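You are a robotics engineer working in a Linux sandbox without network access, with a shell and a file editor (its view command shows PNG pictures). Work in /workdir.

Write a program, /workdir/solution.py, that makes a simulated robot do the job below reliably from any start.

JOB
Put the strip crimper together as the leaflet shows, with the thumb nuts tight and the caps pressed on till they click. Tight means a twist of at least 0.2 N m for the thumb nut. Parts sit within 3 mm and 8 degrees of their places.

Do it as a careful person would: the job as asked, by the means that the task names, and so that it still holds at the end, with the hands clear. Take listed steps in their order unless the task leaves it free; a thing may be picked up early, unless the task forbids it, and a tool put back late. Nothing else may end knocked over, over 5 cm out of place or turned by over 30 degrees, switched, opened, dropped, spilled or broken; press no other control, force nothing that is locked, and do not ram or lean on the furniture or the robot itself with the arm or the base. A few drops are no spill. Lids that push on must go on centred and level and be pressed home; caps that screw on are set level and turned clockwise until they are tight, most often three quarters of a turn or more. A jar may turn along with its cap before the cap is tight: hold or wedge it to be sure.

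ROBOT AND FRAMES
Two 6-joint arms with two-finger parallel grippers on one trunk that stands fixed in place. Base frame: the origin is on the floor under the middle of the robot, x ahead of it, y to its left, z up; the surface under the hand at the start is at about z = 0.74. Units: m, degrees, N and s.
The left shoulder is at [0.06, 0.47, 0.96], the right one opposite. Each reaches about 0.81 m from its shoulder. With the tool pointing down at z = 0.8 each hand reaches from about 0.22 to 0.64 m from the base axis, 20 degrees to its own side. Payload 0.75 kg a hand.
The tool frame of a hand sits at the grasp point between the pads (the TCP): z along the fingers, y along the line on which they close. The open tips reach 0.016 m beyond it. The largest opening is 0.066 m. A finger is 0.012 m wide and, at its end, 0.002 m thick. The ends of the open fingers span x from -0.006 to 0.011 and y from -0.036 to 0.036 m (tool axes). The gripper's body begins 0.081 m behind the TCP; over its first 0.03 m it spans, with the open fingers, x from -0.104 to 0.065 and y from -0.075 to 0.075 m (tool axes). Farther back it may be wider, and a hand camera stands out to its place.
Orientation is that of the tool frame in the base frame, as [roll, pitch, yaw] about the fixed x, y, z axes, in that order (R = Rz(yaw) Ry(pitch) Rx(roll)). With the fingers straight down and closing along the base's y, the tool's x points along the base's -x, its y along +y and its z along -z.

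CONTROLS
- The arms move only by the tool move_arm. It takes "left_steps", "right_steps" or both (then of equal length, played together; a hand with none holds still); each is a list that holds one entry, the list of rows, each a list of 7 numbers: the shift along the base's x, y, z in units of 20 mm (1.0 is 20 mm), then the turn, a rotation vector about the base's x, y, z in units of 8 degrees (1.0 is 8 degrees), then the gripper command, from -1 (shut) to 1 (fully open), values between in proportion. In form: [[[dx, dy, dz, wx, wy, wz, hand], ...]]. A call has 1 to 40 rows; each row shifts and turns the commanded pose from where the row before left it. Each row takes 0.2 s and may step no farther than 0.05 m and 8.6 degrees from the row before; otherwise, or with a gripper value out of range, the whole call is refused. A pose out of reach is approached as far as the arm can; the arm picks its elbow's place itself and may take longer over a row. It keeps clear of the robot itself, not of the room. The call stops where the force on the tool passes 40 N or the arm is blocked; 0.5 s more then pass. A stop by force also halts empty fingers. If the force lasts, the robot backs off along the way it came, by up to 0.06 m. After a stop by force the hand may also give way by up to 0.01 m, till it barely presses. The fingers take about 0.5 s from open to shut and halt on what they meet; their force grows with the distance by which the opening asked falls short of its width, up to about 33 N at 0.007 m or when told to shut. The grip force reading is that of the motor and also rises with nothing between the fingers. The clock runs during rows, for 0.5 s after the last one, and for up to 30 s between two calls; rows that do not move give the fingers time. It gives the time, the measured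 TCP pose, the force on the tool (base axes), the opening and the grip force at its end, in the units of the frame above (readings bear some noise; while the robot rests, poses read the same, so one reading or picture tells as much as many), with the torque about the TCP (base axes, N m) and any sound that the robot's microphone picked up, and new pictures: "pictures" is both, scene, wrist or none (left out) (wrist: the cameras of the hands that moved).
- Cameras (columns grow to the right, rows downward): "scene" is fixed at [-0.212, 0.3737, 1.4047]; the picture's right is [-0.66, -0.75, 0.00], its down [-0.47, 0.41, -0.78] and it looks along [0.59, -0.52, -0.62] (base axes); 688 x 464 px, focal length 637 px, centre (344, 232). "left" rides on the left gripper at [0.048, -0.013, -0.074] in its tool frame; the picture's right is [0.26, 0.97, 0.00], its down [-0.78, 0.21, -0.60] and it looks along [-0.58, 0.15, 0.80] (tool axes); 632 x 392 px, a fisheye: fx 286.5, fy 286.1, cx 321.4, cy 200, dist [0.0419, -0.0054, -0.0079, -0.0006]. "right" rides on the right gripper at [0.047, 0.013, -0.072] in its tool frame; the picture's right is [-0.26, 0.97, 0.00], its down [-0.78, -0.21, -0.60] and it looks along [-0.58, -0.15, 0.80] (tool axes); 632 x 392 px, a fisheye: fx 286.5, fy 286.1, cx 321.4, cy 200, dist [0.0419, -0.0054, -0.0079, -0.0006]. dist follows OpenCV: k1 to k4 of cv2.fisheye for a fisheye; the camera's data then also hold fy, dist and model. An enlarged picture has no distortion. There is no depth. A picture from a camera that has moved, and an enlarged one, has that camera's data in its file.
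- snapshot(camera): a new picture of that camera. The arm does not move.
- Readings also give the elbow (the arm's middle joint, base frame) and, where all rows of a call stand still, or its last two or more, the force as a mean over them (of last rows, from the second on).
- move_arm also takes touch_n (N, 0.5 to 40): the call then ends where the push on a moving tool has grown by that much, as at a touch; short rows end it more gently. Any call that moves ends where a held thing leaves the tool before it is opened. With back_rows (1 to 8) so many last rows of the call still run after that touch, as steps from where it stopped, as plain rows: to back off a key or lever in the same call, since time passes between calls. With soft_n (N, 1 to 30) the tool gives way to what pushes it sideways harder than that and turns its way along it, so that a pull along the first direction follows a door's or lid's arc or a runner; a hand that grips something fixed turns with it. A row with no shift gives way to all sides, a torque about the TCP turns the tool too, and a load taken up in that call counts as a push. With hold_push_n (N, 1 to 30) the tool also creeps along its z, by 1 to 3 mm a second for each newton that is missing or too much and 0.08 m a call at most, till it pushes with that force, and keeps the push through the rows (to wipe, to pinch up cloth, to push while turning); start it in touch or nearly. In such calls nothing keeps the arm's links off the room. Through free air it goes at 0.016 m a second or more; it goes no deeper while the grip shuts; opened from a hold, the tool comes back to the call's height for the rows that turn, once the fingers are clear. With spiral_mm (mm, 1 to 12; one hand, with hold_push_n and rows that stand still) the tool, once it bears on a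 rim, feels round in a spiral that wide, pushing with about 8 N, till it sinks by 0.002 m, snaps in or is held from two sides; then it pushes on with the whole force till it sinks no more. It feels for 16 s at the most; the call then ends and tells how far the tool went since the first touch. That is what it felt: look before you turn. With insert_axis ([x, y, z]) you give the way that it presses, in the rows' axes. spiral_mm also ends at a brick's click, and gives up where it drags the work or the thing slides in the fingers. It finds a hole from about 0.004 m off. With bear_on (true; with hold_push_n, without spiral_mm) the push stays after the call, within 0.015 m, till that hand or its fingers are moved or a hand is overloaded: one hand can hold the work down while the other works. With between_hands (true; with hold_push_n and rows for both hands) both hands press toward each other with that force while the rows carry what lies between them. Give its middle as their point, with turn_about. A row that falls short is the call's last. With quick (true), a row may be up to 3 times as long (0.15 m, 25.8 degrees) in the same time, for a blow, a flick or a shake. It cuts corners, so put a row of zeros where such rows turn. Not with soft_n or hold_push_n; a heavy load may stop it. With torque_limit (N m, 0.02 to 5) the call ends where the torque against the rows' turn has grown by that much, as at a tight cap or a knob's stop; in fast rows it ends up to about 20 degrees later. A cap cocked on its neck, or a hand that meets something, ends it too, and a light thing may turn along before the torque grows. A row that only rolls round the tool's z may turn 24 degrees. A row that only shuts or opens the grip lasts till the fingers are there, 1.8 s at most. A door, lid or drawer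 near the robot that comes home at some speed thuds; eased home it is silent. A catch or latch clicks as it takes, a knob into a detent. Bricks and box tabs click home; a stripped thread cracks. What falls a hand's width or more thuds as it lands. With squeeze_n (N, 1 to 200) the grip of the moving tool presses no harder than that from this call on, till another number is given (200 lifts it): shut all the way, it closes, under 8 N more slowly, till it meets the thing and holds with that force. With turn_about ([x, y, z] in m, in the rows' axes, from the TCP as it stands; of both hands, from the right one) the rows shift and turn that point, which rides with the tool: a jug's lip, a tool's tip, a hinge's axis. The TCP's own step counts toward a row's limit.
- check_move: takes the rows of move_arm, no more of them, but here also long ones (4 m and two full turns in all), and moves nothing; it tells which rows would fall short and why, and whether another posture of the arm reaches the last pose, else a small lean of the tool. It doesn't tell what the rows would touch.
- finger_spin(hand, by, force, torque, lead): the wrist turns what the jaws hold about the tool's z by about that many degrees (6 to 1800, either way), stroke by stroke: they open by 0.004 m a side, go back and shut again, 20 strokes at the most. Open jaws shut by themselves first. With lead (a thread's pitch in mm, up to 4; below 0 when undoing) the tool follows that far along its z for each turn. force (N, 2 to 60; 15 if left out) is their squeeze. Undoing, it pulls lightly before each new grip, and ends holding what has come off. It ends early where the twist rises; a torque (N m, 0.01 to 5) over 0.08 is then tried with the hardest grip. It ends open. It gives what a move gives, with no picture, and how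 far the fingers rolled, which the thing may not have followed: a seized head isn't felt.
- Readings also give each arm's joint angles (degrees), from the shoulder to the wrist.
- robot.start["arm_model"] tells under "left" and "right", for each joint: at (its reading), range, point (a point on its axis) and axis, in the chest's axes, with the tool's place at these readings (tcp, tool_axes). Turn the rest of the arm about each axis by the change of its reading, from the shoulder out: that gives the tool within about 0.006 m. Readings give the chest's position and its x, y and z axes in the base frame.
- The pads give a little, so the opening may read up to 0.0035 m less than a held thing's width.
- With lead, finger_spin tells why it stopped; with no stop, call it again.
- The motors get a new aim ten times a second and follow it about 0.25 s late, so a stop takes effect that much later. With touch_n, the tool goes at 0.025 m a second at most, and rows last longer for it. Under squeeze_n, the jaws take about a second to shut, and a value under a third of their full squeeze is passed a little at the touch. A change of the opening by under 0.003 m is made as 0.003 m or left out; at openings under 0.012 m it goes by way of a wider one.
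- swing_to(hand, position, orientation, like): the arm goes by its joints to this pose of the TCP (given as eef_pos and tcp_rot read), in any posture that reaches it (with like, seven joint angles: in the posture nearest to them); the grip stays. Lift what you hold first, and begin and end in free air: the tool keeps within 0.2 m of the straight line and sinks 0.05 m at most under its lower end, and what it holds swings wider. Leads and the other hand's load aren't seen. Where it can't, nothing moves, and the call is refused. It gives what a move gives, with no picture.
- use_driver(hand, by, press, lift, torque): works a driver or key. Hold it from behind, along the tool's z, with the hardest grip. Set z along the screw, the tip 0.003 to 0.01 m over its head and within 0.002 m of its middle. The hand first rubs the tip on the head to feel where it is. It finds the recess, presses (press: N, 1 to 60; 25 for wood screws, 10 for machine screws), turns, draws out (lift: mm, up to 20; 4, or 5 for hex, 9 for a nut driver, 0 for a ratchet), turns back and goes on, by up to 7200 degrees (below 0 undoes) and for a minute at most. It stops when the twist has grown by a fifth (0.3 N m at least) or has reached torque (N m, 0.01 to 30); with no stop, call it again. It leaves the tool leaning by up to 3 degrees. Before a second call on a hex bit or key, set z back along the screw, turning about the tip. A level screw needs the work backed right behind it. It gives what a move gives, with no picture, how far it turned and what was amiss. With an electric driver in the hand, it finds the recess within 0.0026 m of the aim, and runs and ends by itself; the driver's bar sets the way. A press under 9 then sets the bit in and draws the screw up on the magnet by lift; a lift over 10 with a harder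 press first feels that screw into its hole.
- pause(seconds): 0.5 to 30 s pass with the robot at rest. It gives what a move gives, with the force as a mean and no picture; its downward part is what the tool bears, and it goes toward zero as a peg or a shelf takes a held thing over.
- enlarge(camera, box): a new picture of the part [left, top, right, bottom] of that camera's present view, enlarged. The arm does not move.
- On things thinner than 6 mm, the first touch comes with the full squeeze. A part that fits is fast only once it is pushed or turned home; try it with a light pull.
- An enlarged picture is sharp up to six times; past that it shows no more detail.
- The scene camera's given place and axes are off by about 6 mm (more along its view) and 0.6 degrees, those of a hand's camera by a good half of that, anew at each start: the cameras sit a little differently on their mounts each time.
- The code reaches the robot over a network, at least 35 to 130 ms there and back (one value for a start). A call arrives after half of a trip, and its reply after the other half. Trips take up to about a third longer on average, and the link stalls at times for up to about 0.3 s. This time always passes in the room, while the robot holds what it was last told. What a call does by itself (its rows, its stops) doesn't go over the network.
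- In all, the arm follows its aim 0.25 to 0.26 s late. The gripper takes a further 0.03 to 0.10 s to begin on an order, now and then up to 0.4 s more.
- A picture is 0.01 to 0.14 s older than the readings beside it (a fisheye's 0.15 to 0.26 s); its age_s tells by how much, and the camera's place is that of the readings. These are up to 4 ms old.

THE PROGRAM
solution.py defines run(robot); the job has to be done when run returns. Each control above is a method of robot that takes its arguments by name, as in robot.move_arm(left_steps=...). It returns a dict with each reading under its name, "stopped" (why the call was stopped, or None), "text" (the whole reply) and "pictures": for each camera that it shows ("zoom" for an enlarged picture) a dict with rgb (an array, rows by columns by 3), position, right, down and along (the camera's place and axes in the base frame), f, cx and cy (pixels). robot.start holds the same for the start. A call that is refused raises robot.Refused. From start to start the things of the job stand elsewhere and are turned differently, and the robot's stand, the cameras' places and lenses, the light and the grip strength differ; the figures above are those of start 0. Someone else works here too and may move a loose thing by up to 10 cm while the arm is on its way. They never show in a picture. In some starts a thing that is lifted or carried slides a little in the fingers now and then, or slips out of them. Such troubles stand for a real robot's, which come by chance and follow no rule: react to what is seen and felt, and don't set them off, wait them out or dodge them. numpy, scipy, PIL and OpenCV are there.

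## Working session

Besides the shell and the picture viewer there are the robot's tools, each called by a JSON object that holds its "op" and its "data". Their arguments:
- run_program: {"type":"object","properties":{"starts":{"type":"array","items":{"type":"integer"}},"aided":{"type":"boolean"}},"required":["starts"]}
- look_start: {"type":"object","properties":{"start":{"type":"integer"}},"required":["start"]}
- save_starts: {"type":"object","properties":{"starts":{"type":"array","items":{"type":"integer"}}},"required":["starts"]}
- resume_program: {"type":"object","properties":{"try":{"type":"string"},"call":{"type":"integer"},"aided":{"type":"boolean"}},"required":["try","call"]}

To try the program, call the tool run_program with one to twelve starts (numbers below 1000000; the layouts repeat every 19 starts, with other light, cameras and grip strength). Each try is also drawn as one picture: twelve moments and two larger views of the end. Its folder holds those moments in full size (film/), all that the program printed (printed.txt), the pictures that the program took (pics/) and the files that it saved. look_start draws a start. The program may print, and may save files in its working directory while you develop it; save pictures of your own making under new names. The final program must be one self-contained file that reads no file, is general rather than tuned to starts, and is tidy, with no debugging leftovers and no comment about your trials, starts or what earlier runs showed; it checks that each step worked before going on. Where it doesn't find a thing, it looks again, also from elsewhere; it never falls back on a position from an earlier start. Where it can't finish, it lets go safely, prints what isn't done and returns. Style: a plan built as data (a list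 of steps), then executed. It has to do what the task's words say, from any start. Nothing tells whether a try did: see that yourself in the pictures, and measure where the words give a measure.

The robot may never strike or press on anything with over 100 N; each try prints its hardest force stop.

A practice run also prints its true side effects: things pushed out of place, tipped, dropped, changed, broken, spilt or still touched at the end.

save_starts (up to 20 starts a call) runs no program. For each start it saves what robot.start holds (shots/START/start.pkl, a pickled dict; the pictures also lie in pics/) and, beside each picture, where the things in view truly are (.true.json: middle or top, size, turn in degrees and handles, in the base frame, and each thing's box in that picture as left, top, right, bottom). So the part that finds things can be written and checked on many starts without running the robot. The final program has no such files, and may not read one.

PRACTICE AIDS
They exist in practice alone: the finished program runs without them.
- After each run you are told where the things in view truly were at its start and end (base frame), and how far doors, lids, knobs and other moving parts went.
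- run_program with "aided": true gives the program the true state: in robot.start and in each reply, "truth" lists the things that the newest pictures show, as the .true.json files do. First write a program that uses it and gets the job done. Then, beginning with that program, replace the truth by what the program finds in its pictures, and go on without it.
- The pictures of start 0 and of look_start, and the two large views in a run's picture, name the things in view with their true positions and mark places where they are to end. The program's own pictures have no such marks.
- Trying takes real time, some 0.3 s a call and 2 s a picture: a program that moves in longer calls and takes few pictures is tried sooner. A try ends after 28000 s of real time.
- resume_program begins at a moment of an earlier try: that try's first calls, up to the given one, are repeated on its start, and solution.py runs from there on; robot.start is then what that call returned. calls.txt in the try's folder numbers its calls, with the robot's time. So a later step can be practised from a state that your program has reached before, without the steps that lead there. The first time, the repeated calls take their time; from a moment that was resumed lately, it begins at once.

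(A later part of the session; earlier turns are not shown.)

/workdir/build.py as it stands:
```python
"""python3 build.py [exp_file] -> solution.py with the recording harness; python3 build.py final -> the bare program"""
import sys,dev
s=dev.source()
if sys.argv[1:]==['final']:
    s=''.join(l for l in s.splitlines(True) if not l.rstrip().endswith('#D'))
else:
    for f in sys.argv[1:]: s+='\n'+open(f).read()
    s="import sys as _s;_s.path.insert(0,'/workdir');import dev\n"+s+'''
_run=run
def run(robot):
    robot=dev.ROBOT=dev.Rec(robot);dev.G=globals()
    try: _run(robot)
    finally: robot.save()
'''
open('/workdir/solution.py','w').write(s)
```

```bash
cd /workdir; wc -l src/*.py dev.py build.py; cat runs/012_start0/log.txt
```

```text
   94 src/1_head.py
  159 src/2_vision.py
  169 src/3_shapes.py
  207 src/4_arm.py
   91 src/5_calib.py
  124 src/6_detect.py
  439 src/7_job.py
   54 dev.py
   15 build.py
 1352 total
2 3s    follow 7 err [ 0.05 -0.77  0.67  0.13 -0.33  0.01] way [-1 -1  1 -1 -1 -1] F [7.3 1.6 1.7]
3 4s    follow 1 err [ 0.09 -0.06  0.19 -0.1  -0.11  0.13] way [ 1  1 -1 -1  1  1] F [-6.9 -1.3 -3.2]
6 7s    follow 8 err [ 0.32 -0.69 -0.11  0.14  0.46  0.48] way [-1 -1  1  1 -1 -1] F [ 6.2 -2.1  1.9]
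7 8s    follow 1 err [ 0.18  0.15 -0.17 -0.19  0.16  0.04] way [ 1  1 -1 -1  1 -1] F [-4.7  1.5 -2.9]
9 11s    follow 9 err [-0.34  0.93 -0.37  0.12 -0.38 -0.34] way [ 1  1 -1  1  1  1] F [-11.8   3.4  -4.2]
11 13s    follow 4 err [ 0.06 -0.46  1.37 -0.2  -0.93 -0.46] way [ 1  1 -1  1  1  1] F [-14.8   9.7  -4. ]
13 15s    follow 5 err [ 0.12  0.95 -1.22  0.31  0.35  0.17] way [ 1  1 -1 -1 -1  1] F [-8.  12.7 -3.9]
15 18s    follow 12 err [ 0.11 -0.2   0.08  0.15 -0.21  0.07] way [-1 -1  1 -1 -1 -1] F [ 7.1 -2.1  2.5]
16 21s    follow 11 err [ 0.31  1.06 -1.17 -0.1   0.53  0.1 ] way [ 1  1 -1  1  1  1] F [-11.6 -12.5  -4.8]
18 23s    follow 5 err [-0.79  0.53  0.22  0.2   0.04 -0.23] way [-1 -1  1  1  1 -1] F [-5.  -1.5 -3.7]
20 25s    follow 4 err [ 0.03 -0.22  0.56  0.01 -0.34  0.01] way [-1 -1  1 -1 -1 -1] F [15.8  3.3  1.5]
22 26s    follow 4 err [ 0.2  -0.14  0.31  0.19 -0.44  0.43] way [-1 -1  1 -1 -1 -1] F [11.9 -1.6  0.6]
24 28s    follow 4 err [-0.22 -0.86  1.03 -0.12 -0.56 -0.22] way [-1  1 -1 -1  1 -1] F [-14.    5.8  -4.6]
26 32s    follow 12 err [ 0.22  0.19  0.25 -0.02 -0.43 -0.35] way [ 1 -1  1  1 -1  1] F [14.1 10.2  2.4]
27 0s  base right 0.84
28 35s    follow 9 err [ 0.09 -0.21 -0.35 -0.08  0.51 -0.3 ] way [-1 -1  1  1 -1  1] F [11.8  6.2  0.2]
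29 0s  base right 0.92
30 38s    follow 8 err [-0.17 -0.26 -0.3  -0.22  0.29  0.37] way [ 1 -1  1 -1 -1 -1] F [ 8.4  5.3 -0.6]
31 0s  base right 0.93
32 42s    follow 11 err [ 0.19  0.22 -0.44  0.28  0.28 -0.14] way [-1  1 -1  1  1 -1] F [-9.2 -3.3 -1. ]
33 0s  base right 0.83
34 45s    follow 8 err [-0.15  0.16 -0.23 -0.05  0.21  0.2 ] way [ 1  1 -1 -1  1  1] F [-6.9 -5.2 -0.9]
35 0s  base right 0.92
36 48s    follow 6 err [ 0.3  -1.1   0.14 -0.11 -0.11  0.49] way [-1 -1  1  1 -1  1] F [9.  2.6 0. ]
37 51s    follow 13 err [-0.32  0.18 -0.31 -0.04  0.74 -0.32] way [ 1  1 -1 -1  1 -1] F [-6.5 16.3 -5.1]
38 0s  base left 0.87
39 54s    follow 6 err [-0.35  0.71  0.39 -0.07 -0.35  0.16] way [-1 -1  1  1  1 -1] F [ 11.7 -15.3   2.4]
40 0s  base left 0.83
40 0s  calibrated [ 0.4077 -0.2655  0.7565] 19.4 [array([ 0.7,  0.3, -0.3, -4.1,  0.2, -3.8]), array([ 1.6,  0.6, -1.2, -2. , -2.9, -2.3])]
40 0s    stock [('plain roller', array([ 0.386, -0.061,  0.745]), 0.97), ('bridge plate', array([ 0.459, -0.532,  0.753]), 0.97), ('driving roller', array([ 0.372, -0.462,  0.744]), 0.94), ('knob', array([ 0.364, -0.599,  0.744]), 0.94), ('red cap', array([ 0.358, -0.675,  0.739]), 0.9), ('thumb nut', array([ 0.563, -0.05 ,  0.741]), 0.83), ('steel bush', array([ 0.46 , -0.072,  0.742]), 0.82), ('spacer sleeve', array([0.355, 0.034, 0.742]), 0.81), ('guide roller', array([ 0.269, -0.61 ,  0.742]), 0.81), ('spacer sleeve', array([ 0.303, -0.505,  0.741]), 0.81), ('thumb nut', array([ 0.408, -0.005,  0.743]), 0.8), ('guide roller', array([0.356, 0.192, 0.741]), 0.74), ('bronze collar', array([ 0.304, -0.452,  0.742]), 0.74), ('bronze collar', array([ 0.311, -0.072,  0.742]), 0.46)]
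40 0s  stock 14
40 0s  === step 0 spacer sleeve
41 65s    follow 12 err [-0.05 -1.95  0.28 -0.14  0.24 -0.09] way [-1 -1  1 -1 -1  1] F [ 6.4 -0.8  3.2]
42 67s    follow 3 err [-0.36  0.31  0.18  0.03  0.02 -0.31] way [-1  1  1  1 -1 -1] F [ 2.1 -0.1  4.7]
43 0s  grasp spacer sleeve yaw -10 lean 0 cost 0.0
44 68s    follow 2 err [-0.14  0.21 -0.25  0.21  0.05 -0.65] way [-1 -1  1 -1 -1  1] F [ 9.1 -1.3 -1. ]
45 70s    follow 4 err [-0.11  0.43  0.14 -0.15 -0.45 -0.05] way [ 1  1  1 -1 -1  1] F [ 1.8 -1.1  4.6]
46 0s  close 0.95 [0.1 0.5 1.4]
47 71s    follow 1 err [ 0.34 -0.   -0.03 -0.12  0.03  0.89] way [ 1  1  1  1 -1  1] F [ 1.8 -0.6  4.2]
47 71s    place [0.34 1.23 0.1 ]
48 72s    follow 1 err [ 0.3   0.03 -0.01  0.   -0.05  0.15] way [-1  0  0  0  1 -1] F [-1.4 -0.3 -1.4]
48 72s    place [ 0.33  1.3  -0.  ]
49 73s    follow 1 err [-0.04 -0.01 -0.02  0.04  0.2  -0.37] way [-1  0  0  0  1  0] F [-2.8  0.6 -2.3]
49 73s    place [-0.57 -0.04  0.11]
50 75s    follow 5 err [-0.09  0.11  0.03  0.75  0.09 -0.82] way [ 0  1  1  1 -1  1] F [1.2 0.1 4.9]
50 75s    down [1.  0.8 0.5]
51 76s    follow 1 err [-0.01  0.09 -0.1  -0.23  0.12  0.05] way [ 0  0  0 -1 -1  1] F [-0.8 -0.2 -5.1]
51 76s    down [-0.1 -0.4  0.7]
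52 77s    follow 1 err [ 0.05 -0.18  0.04  0.15  0.   -0.39] way [ 0 -1  0  1  1  0] F [ 1.4  0.2 -8.2]
52 77s    down [-0.2  0.4 -0.7]
53 78s    follow 4 err [-0.09 -0.08  0.02 -0.03 -0.04  0.14] way [0 0 0 0 0 0] F [ 0.9 -0.3 -0.7]
53 78s  shut [-0.2  0.4 -0.7] opening 0.0146 33.2
54 80s    follow 3 err [-0.09 -0.31 -0.31 -0.35  0.19  0.29] way [ 0 -1 -1 -1  1  1] F [-1.  -0.2 -8.4]
55 81s    follow 4 err [-0.25 -0.12  0.79  0.02 -0.7  -0.17] way [ 0 -1 -1  0  1  0] F [ 0.9 -0.3 -7.7]
56 84s    follow 6 err [ 0.07  0.17 -0.48  0.24  0.45 -0.13] way [ 1  1 -1  1  1 -1] F [-7.1 -5.3 -1. ]
57 86s    follow 4 err [-0.33 -0.19  0.37  0.06 -0.22 -0.37] way [-1  1  1 -1 -1  1] F [1.5 0.5 4.3]
58 0s  held 0.91 139 moved [-0.1 -0.2  0.   0.3 -0.1  0.3] at [ 0.31 -0.08 13.67] axis [-0.1  0.1]
59 0s  base 0.81 158 [ 0.04 -0.02 -0.05  0.35  0.63  0.43] sd [0.17 0.1  0.24]
60 87s    follow 1 err [ 0.09  0.17 -0.18 -0.28  0.4   0.32] way [ 1  1 -1 -1 -1  1] F [-6.1 -4.4  2.2]
60 87s    place [-0.4  -0.65 -0.29]
61 88s    follow 1 err [-0.04  0.01  0.    0.21 -0.16 -0.47] way [ 0  0  0  1 -1  0] F [2.4 1.8 0.8]
61 88s    place [ 0.3   0.67 -0.36]
62 89s    follow 1 err [-0.16 -0.06 -0.01  0.12  0.24 -0.4 ] way [ 0  0  0 -1  1  1] F [-3.7 -2.6 -1.2]
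62 89s    place [-0.2  -0.91  0.06]
63 90s    follow 1 err [-0.14  0.05 -0.01  0.11 -0.18 -0.57] way [ 0  0  0  1 -1  0] F [-1.1 -1.   0.4]
63 90s    place [ 0.88  0.01 -0.21]
64 91s    follow 1 err [-0.07 -0.01 -0.01 -0.   -0.16 -0.35] way [1 0 0 0 1 1] F [2.4 0.9 0.9]
64 91s    place [ 0.88  0.11 -0.11]
65 92s    follow 1 err [ 0.    0.02 -0.02 -0.01 -0.16 -0.18] way [0 0 0 1 1 1] F [-1.1  0.  -0.6]
66 94s    follow 3 err [-0.05  0.32 -0.05  0.13  0.04  0.03] way [ 0  1  0  0 -1  1] F [-5.5 -4.5  1.8]
66 94s  gate 0.053 from [0.72 0.21 1.88] to [-0.64 -0.15 -5.6 ] [-5.5 -4.5  1.8]
67 97s    follow 10 err [-0.01 -0.11  0.   -0.02 -0.03  0.03] way [ 1  1  1 -1 -1  1] F [ 0.9 -0.3  9.5]
67 97s  seat [ 0.5   0.02 -0.37] [ 0.9 -0.3  9.5]
68 98s    follow 1 err [-0.06 -0.   -0.02  0.15  0.06 -0.18] way [0 0 0 0 0 0] F [-3.7 -1.3  0.6]
69 99s    follow 3 err [-0.    0.   -0.01 -0.16 -0.02  0.02] way [0 0 0 0 0 0] F [-1.7 -1.  -0.3]
70 100s    follow 3 err [-0.04  0.26  0.37  0.09 -0.61  0.31] way [ 0 -1 -1 -1  1  1] F [ 0.1  0.  -7.7]
71 102s    follow 2 err [ 0.04 -0.03 -0.08 -0.01  0.11 -0.05] way [0 0 0 0 0 0] F [-0.8 -0.2 -1.4]
72 0s  base 0.86 389 [ 0.03 -0.01  0.05 -0.1  -0.11 -0.22] sd [0.14 0.06 0.14]
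73 0s  check 0.83 [-0.  -0.   0.   0.1 -0.4 -0.3]
73 0s  === step 1 spacer sleeve
```

```bash
cd /workdir; cat src/1_head.py src/2_vision.py src/3_shapes.py
```

```text
"""Assembles the strip crimper.

The hand cameras do all the measuring: edge models of the fingers, the base and the parts are fitted to their
pictures.  The right hand assembles; what lies out of its reach is first set down where it can take it.
"""
from collections import namedtuple
from dataclasses import dataclass
from itertools import product

import cv2
import numpy as np
from scipy.optimize import least_squares
from scipy.spatial.transform import Rotation

MM, DEG = 1e-3, np.pi / 180
EX, EY, EZ = np.eye(3)


from dev import log, checkpoint  #D
class Trouble(Exception):
    """A step did not work."""


# ---------------------------------------------------------------------------------------------------- poses

def rot(vector):
    return cv2.Rodrigues(np.asarray(vector, float))[0]


def rotvec(R):
    return Rotation.from_matrix(R).as_rotvec()


def pose(R=np.eye(3), p=(0, 0, 0)):
    T = np.eye(4)
    T[:3, :3], T[:3, 3] = R, p
    return T


def shift(p):
    return pose(p=p)


def turn(vector, about=(0, 0, 0)):
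    R = rot(vector)
    return pose(R, about - R @ about)


def twist(x):
    """The pose for six numbers: a rotation vector and a shift."""
    return pose(rot(x[:3]), x[3:])


def untwist(T):
    return np.r_[rotvec(T[:3, :3]), T[:3, 3]]


def inv(T):
    return pose(T[:3, :3].T, -T[:3, :3].T @ T[:3, 3])


def apply(T, points):
    return np.asarray(points) @ T[:3, :3].T + T[:3, 3]


def norm(v):
    return np.linalg.norm(v, axis=-1)


def unit(v):
    return v / (norm(v)[..., None] + 1e-15)


def radial(angle):
    return np.stack([np.cos(angle), np.sin(angle), np.zeros_like(angle)], -1)


def wrap(angle, period=2 * np.pi):
    return (angle + period / 2) % period - period / 2


def heading(T):
    return np.arctan2(T[1, 0], T[0, 0])


def upright(p, yaw=0.):
    return pose(rot(EZ * yaw), p)


def downward(yaw, lean=0.):
    """A hand pointing down, its camera looking toward `yaw`, its fingertips leaning that way by `lean`."""
    return rot(EZ * yaw) @ rot(-EY * lean) @ np.diag([-1., 1, -1])


# ------------------------------------------------------------------------------------------ fitting edges

class Picture:
    """A fisheye or an enlarged picture of a hand camera."""

    def __init__(self, data):
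        self.rgb = np.asarray(data['rgb'])
        self.size = np.array(self.rgb.shape[1::-1])
        self.focal = np.array([data['f'], data.get('fy', data['f'])])
        self.centre = np.array([data['cx'], data['cy']]) - .5
        self.dist = data.get('dist')
        self.smooth = cv2.GaussianBlur(self.rgb.astype(np.float32), (0, 0), .8)

    def pixel(self, X):
        """Where points, given in the camera's axes, appear."""
        if self.dist is None:
            return X[..., :2] / np.maximum(X[..., 2:], MM) * self.focal + self.centre
        r = norm(X[..., :2]) + 1e-12
        angle = np.arctan2(r, X[..., 2])
        bent = angle * np.polyval([*self.dist[::-1], 1], angle ** 2)
        return X[..., :2] * (bent / r)[..., None] * self.focal + self.centre

    def shows(self, u, margin=3):
        inside = ((u > margin) & (u < self.size - 1 - margin)).all(-1)
        return inside if self.dist is None else inside & (norm(u - self.centre) < self.focal[0])

    def sample(self, u):
        flat = u.reshape(len(u), -1, 2).astype(np.float32)
        values = cv2.remap(self.smooth, flat[..., 0], flat[..., 1], cv2.INTER_LINEAR, borderMode=cv2.BORDER_REPLICATE)
        return values.reshape(u.shape[:-1] + (3,))


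# Edges are arrays [point, (place, direction, outward, cue), 3].  The cue weighs the steps in log red, green and
# blue from outside to inside; a cue of zeros takes any contrast.
ANY, DARKER, BLUER = (0, 0, 0), (-.3, -.3, -.3), (0, -1, 1)


def edges(place, direction, outward, cue=ANY):
    return np.stack(np.broadcast_arrays(place, unit(np.asarray(direction, float)), outward, cue), 1).astype(float)


def line(a, b, count, outward, cue=ANY):
    a, b = np.asarray(a, float), np.asarray(b, float)
    return edges(a + (b - a) * ((np.arange(count) + .5) / count)[:, None], b - a, outward, cue)


def circle(r, z, count=40, at=(0, 0)):
    e = radial((np.arange(count) + .5) * 2 * np.pi / count)
    return edges(r * e + [*at, z], np.cross(EZ, e), e)


def polygon(corners, z, per_side=1):
    """Edges along a closed outline that runs counter-clockwise."""
    a = np.c_[corners[:, :2], np.full(len(corners), z)]
    side = np.roll(a, -1, 0) - a
    return np.concatenate([edges(a + side * (k + .5) / per_side, side, np.cross(unit(side), EZ))
                           for k in range(per_side)])


def flanks(r, z0, z1, eye, count=10, at=(0, 0)):
    """The two outlines of an upright cylinder as seen from `eye`."""
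    d = eye[:2] - at
    if norm(d) < 1.3 * r:
        return np.zeros((0, 4, 3))
    sides = radial(np.arctan2(d[1], d[0]) + np.arccos(r / norm(d)) * np.array([1, -1]))
    return np.concatenate([line(r * e + [*at, z0], r * e + [*at, z1], count, e) for e in sides])


def behind_cylinders(X, eye, cylinders):
    """Which points are hidden by upright cylinders, given as (x, y, radius, bottom, top)."""
    d = eye - X
    hidden = np.zeros(len(X), bool)
    for x, y, r, z0, z1 in cylinders:
        o = X[:, :2] - [x, y]
        t0, t1 = np.sort([(z0 - X[:, 2]) / d[:, 2], (z1 - X[:, 2]) / d[:, 2]], 0).clip(0, 1)
        t = np.clip(-(o * d[:, :2]).sum(1) / (norm(d[:, :2]) ** 2 + 1e-12), t0, t1)
        hidden |= (t1 > t0) & (norm(o + t[:, None] * d[:, :2]) < r)
    return hidden


def behind_planes(X, eye, planes):
    """Which points are hidden by a convex body, given as rows (n, c) of n.x < c."""
    planes = np.asarray(planes)
    rate = (eye - X) @ planes[:, :3].T + 1e-12
    t = (planes[:, 3] - X @ planes[:, :3].T) / rate
    return np.where(rate < 0, t, 0).max(1).clip(0) < np.where(rate > 0, t, 1).min(1).clip(None, 1)


def project(picture, T, e):
    """Edges in the picture: their points in the camera's axes, their pixels and their outward normals."""
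    X = apply(T, e[:, 0])
    u = picture.pixel(X)
    along, out = (picture.pixel(X + 1e-5 * e[:, k] @ T[:3, :3].T) - u for k in (1, 2))
    n = unit(along[:, ::-1] * [1, -1])
    return X, u, n * np.where((out * n).sum(1) < 0, -1, 1)[:, None]


def steps_across(picture, u, n, cue, reach):
    """The contrast steps within `reach` pixels along each normal: their offsets and strengths."""
    s = np.arange(-reach - 1, reach + 1.01, .5)
    beside = (n[:, ::-1] * [1, -1])[:, None] * np.array([-1.5, 0, 1.5])[:, None]
    v = picture.sample((u[:, None] + beside)[:, :, None] + n[:, None, None] * s[:, None]).mean(1)
    step = (v[:, :-2] - v[:, 2:]) / (v.mean((1, 2), keepdims=True) + 30)
    cued = (np.log((v[:, :-2] + 20) / (v[:, 2:] + 20)) * cue[:, None]).sum(2).clip(0)
    g = np.where(cue.any(1)[:, None], cued, np.sqrt((step ** 2).mean(2)))
    a, b, c = g[:, :-2], g[:, 1:-1], g[:, 2:]
    peak = (b >= a) & (b > c) & (b > .012)
    return np.where(peak, s[2:-2] + .25 * (a - c) / np.minimum(a - 2 * b + c, -1e-9), 1e3), np.where(peak, b, 0)


def in_sight(picture, T, model, covered):
    e = model(inv(T)[:3, 3])
    X = apply(T, e[:, 0])
    return e[picture.shows(picture.pixel(X)) & (X[:, 2] > .02) & ~covered(X)]


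def best_pose(picture, poses, model, covered, reach):
    """Of some poses in the camera's axes, the one whose edges meet the most contrast."""
    def score(T):
        e = in_sight(picture, T, model, covered)
        if len(e) < 8:
            return 0
        offset, strength = steps_across(picture, *project(picture, T, e)[1:], e[:, 3], reach)
        return (np.sqrt(strength.clip(0, .08)) * np.exp(-(offset / reach) ** 2)).max(1).mean()
    return max(poses, key=score)


Fit = namedtuple('Fit', 'T match count info')


def fit_edges(picture, T, model, covered, spread, reaches, prior=None, pivot=(0, 0, 0)):
    """Refines the pose `T` of a model in the camera's axes.

    `spread` is how far, in the model's axes and about `pivot`, the pose may be expected to lie from `prior`.
    Gives the pose, the share of edge points that were found, their number and the information on the pose.
    """
    prior, pivot = T if prior is None else prior, np.asarray(pivot, float)
    stiffness = np.diag(1 / np.asarray(spread) ** 2)
    for reach in reaches:
        e = in_sight(picture, T, model, covered)
        if len(e) < 8:
            return Fit(T, 0., 0, stiffness)
        X, u, n = project(picture, T, e)
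        offset, strength = steps_across(picture, u, n, e[:, 3], reach)
        trust = np.sqrt(strength.clip(0, .08) / .08 * strength / (strength.max(1, keepdims=True) + 1e-9))
        slide = np.stack([((picture.pixel(X + 1e-5 * T[:3, k]) - u) * n).sum(1) / 1e-5 for k in range(3)], 1)
        J = np.c_[np.cross(e[:, 0] - pivot, slide), slide]
        strain = untwist(shift(-pivot) @ inv(prior) @ T @ shift(pivot))
        x, rows = np.zeros(6), np.arange(len(e))
        for scale in np.geomspace(.7 * reach, max(.2 * reach, .6), 6):
            weight = trust / (1 + ((offset - (J @ x)[:, None]) / scale) ** 2) ** 2
            best = weight.argmax(1)
            weighted = J.T * weight[rows, best] / (2 * scale) ** 2
            info = weighted @ J + stiffness
            x = np.linalg.solve(info, weighted @ offset[rows, best] - stiffness @ strain)
        T = T @ shift(pivot) @ twist(x) @ shift(-pivot)
    return Fit(T, float((abs(offset[rows, best] - J @ x) < 1).mean()), len(e), info)


# ------------------------------------------------------------------------------------------ the things

@dataclass(eq=False)
class Kind:
    """A kind of part.  Its frame lies under its middle, with z up its axis."""
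    name: str
    radius: float
    height: float
    bore: float             # radius of the hole in its top
    fixed: np.ndarray       # edges that do not depend on the view
    solids: list            # (radius or outline, bottom, top) of what hides its edges
    period: float = 0.      # the turn after which it looks the same; 0 if it is round
    dome: float = 0.        # radius with which its top is rounded off

    def __post_init__(self):
        def radii(outline):
            rim = polygon(outline, 0, 40)[:, 0]
            return np.interp(np.arange(720) * DEG / 2, np.arctan2(rim[:, 1], rim[:, 0]), norm(rim), period=2 * np.pi)
        self.solids = [(r if np.isscalar(r) else radii(r), z0, z1) for r, z0, z1 in self.solids]

    def model(self, eye):
        e = [self.fixed] + [flanks(r, z0, z1, eye) for r, z0, z1 in self.solids if np.isscalar(r)]
        if self.dome:
            out = radial(np.arctan2(-eye[1], -eye[0]) + np.linspace(-1.4, 1.4, 24))
            core = out * (self.radius - self.dome) + EZ * (self.height - self.dome)
            view = unit(eye - core)
            n = unit(out * view[:, 2:] - EZ * (view * out).sum(1)[:, None])
            e.append(edges(core + self.dome * n, np.cross(n, view), n))
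        e = np.concatenate(e)
        return e[~self.hides(e[:, 0], eye)]

    def hides(self, X, eye):
        ray = X[:, None] + unit(eye - X)[:, None] * np.geomspace(.4 * MM, .07, 40)[:, None]
        r, angle, z = norm(ray[..., :2]), np.arctan2(ray[..., 1], ray[..., 0]), ray[..., 2]
        hidden = np.zeros(len(X), bool)
        for outline, z0, z1 in self.solids:
            if not np.isscalar(outline):
                outline = outline[np.round(angle / DEG * 2).astype(int)]
            hidden |= ((r < outline - 5e-5) & (r > self.bore + 5e-5) & (z > z0) & (z < z1 - 5e-5)).any(1)
        return hidden


CHAMFER = .6 * MM


def tube(name, r, h, bore):
    c = CHAMFER
    fixed = [circle(r - c, h), circle(r, h - c), circle(r, c / 3), circle(bore + c, h, 24), circle(bore, h - c, 24)]
    return Kind(name, r, h, bore + c, np.concatenate(fixed), [(r, c / 3, h - c)])


def cap(name, r, h):
    return Kind(name, r, h, 0, circle(r, .4 * MM), [(r, .4 * MM, h - 3 * MM)], dome=3 * MM)


def rollers():
    tooth = np.array([[18.53, -1.85, 0], [21, -1.46, 0], [23.15, -.61, 0]]) * MM
    tooth = np.r_[tooth, tooth[::-1] * [1, -1, 1]]
    flutes = np.concatenate([tooth @ rot(EZ * k * 20 * DEG).T for k in range(18)])
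    hexagon = .0112 * radial(np.arange(6) * 60 * DEG)
    body = [polygon(flutes, .024), polygon(flutes, 0)]
    hub = [circle(.00633, .047), polygon(hexagon, .047, 6), circle(.0117, .024), circle(.0117, .0344)]
    return (Kind('plain roller', .023, .024, .00633, np.concatenate(body + [circle(.00633, .024)]),
                 [(flutes, 0, .024)], 20 * DEG),
            Kind('driving roller', .023, .047, .00633, np.concatenate(body + hub),
                 [(flutes, 0, .024), (.0117, .024, .0344), (hexagon, .035, .047)], 60 * DEG))


def knob():
    angle = np.arange(48) * 7.5 * DEG
    lobes = radial(angle) * (.0227 + .00227 * np.cos(6 * angle))[:, None]
    fixed = [polygon(lobes, .02, 2), polygon(lobes, 0, 2), circle(.0063, .02)]
    return Kind('knob', .025, .02, .0063, np.concatenate(fixed), [(lobes, 0, .02)], 60 * DEG)


def thumb_nut():
    knurl = radial(np.arange(72) * 5 * DEG) * np.resize([1, .97], 72)[:, None]
    fixed = [polygon(.0124 * knurl, .014), polygon(.013 * knurl, .0134), polygon(.013 * knurl, .0045),
             circle(.00385, .014, 24)]
    return Kind('thumb nut', .013, .014, .0039, np.concatenate(fixed), [(.013 * knurl, .0045, .0134)], 10 * DEG)


def bridge_plate():
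    corners = [radial((np.linspace(0, 90, 5) + 90 * k) * DEG) * .012 + [x * .083, y * .008, 0]
               for k, (x, y) in enumerate([(1, 1), (-1, 1), (-1, -1), (1, -1)])]
    outline = np.concatenate(corners)
    fixed = [polygon(outline, z) for z in (0, .007)]
    fixed += [line([-.08, y, z], [.08, y, z], 30, EY * y) for y in (-.02, .02) for z in (0, .007)]
    fixed += [circle(.0124, .007, 30, (.0218, 0))] + [circle(.0034, .007, 16, (x, 0)) for x in (-.078, -.0218, .078)]
    return Kind('bridge plate', .02, .007, 0, np.concatenate(fixed), [(outline, 0, .007)], 360 * DEG)


SLEEVE = tube('spacer sleeve', .008, .034, .00335)
BUSH = tube('steel bush', .006, .034, .00335)
COLLAR = tube('bronze collar', .013, .009, .00635)
GUIDE = tube('guide roller', .011, .030, .00335)
GREEN_CAP = cap('green cap', .008, .013)
RED_CAP = cap('red cap', .011, .0115)
PLAIN, DRIVING = rollers()
KNOB, NUT, BRIDGE = knob(), thumb_nut(), bridge_plate()

# The base's frame lies in the middle of its top.  Its posts: place, radius, height and chamfer.
Post = namedtuple('Post', 'name x y radius height chamfer')
STUD_A = Post('outer stud', -.078, .022, .00296, .053, .0011)
STUD_B = Post('middle stud', -.0218, .022, .00296, .053, .0011)
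STUD_C = Post('other outer stud', .078, .022, .00296, .053, .0011)
SHAFT = Post('shaft', .0218, .022, .00594, .073, .0015)
PIN_A = Post('pin', -.0235, -.038, .00296, .039, .0011)
PIN_B = Post('other pin', .0235, -.038, .00296, .039, .0011)
POSTS = STUD_A, STUD_B, STUD_C, SHAFT, PIN_A, PIN_B
BASE_HALF, BASE_SIDE, BASE_FILLET = np.array([.1, .06]), .0144, .00293
BASE_TOP = .016     # above the table


def base_outline(eye):
    """The outline of the base's slab, whose edges are rounded."""
    e = []
    for axis, sign in (0, 1), (0, -1), (1, 1), (1, -1):
        out, along = np.eye(3)[axis] * sign, np.eye(3)[1 - axis]
        depth = BASE_SIDE - BASE_FILLET if eye @ out > BASE_HALF[axis] else BASE_FILLET
        core = out * (BASE_HALF[axis] - BASE_FILLET) - EZ * depth
        n = unit(np.cross(along, eye - core))
        n *= np.sign(n @ out)
        half = along * (BASE_HALF[1 - axis] - .006)
        e.append(line(core + BASE_FILLET * n - half, core + BASE_FILLET * n + half, 50 if axis else 30, n, BLUER))
    return np.concatenate(e)


def base_model(eye):
    e = [base_outline(eye)]
    for _, x, y, r, h, c in POSTS:
        e += [circle(r - .9 * c, h, 16, (x, y)), circle(r, h - 1.1 * c, 20, (x, y)), circle(r, 0, 12, (x, y)),
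              flanks(r, .003, h - c, eye, 8, (x, y))]
    e = np.concatenate(e)
    return e[~behind_cylinders(e[:, 0], eye, [(x, y, r - 2e-4, 0, h - 1.3 * c) for _, x, y, r, h, c in POSTS])]


# A hand's frame lies between the ends of its fingers.  Each finger is a pyramid; its faces lie, at a height d above
# its end, at a + b d from the middle (half width) or from the opening's side (inner and outer face).
HALF_WIDTH, OUTER_HALF_WIDTH, INNER_FACE, OUTER_FACE = (.0051, .345), (.0048, .205), (0, .097), (.0019, .44)
TIPS = shift([.0034, 0, .016])     # the hand in the axes of the TCP
WIDEST = .066


def finger_edges(opening):
    def corner(width, face, x, y, d):
        return np.array([x * (width[0] + width[1] * d), y * (opening / 2 + face[0] + face[1] * d), -d])
    e = []
    for y in -1, 1:
        far, near, outer = (HALF_WIDTH, INNER_FACE, -1, y), (HALF_WIDTH, INNER_FACE, 1, y), \
            (OUTER_HALF_WIDTH, OUTER_FACE, 1, y)
        e += [line(corner(*far, 0), corner(*far, .03), 20, (-1, -y, 0), DARKER),
              line(corner(*near, 0), corner(*far, 0), 10, (0, -y, 1), DARKER),
              line(corner(*outer, 0), corner(*outer, .03), 20, (1, y, 1), DARKER)]
    return np.concatenate(e)


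def behind_fingers(X, eye, opening, margin=.7 * MM):
    hidden = np.zeros(len(X), bool)
    half = opening / 2
    for y in -1, 1:
        blade = [(0, 0, 1, margin), (0, -y, -INNER_FACE[1], margin - half),
                 (0, y, OUTER_FACE[1], half + OUTER_FACE[0] + margin)]
        blade += [(x, 0, HALF_WIDTH[1], HALF_WIDTH[0] + margin) for x in (-1, 1)]
        root = [(0, 0, 1, -.047), (0, -y, 0, -half - .003), (0, y, 0, half + .05), (1, 0, 0, .023), (-1, 0, 0, .023)]
        hidden |= behind_planes(X, eye, blade) | behind_planes(X, eye, root)
    return hidden
```

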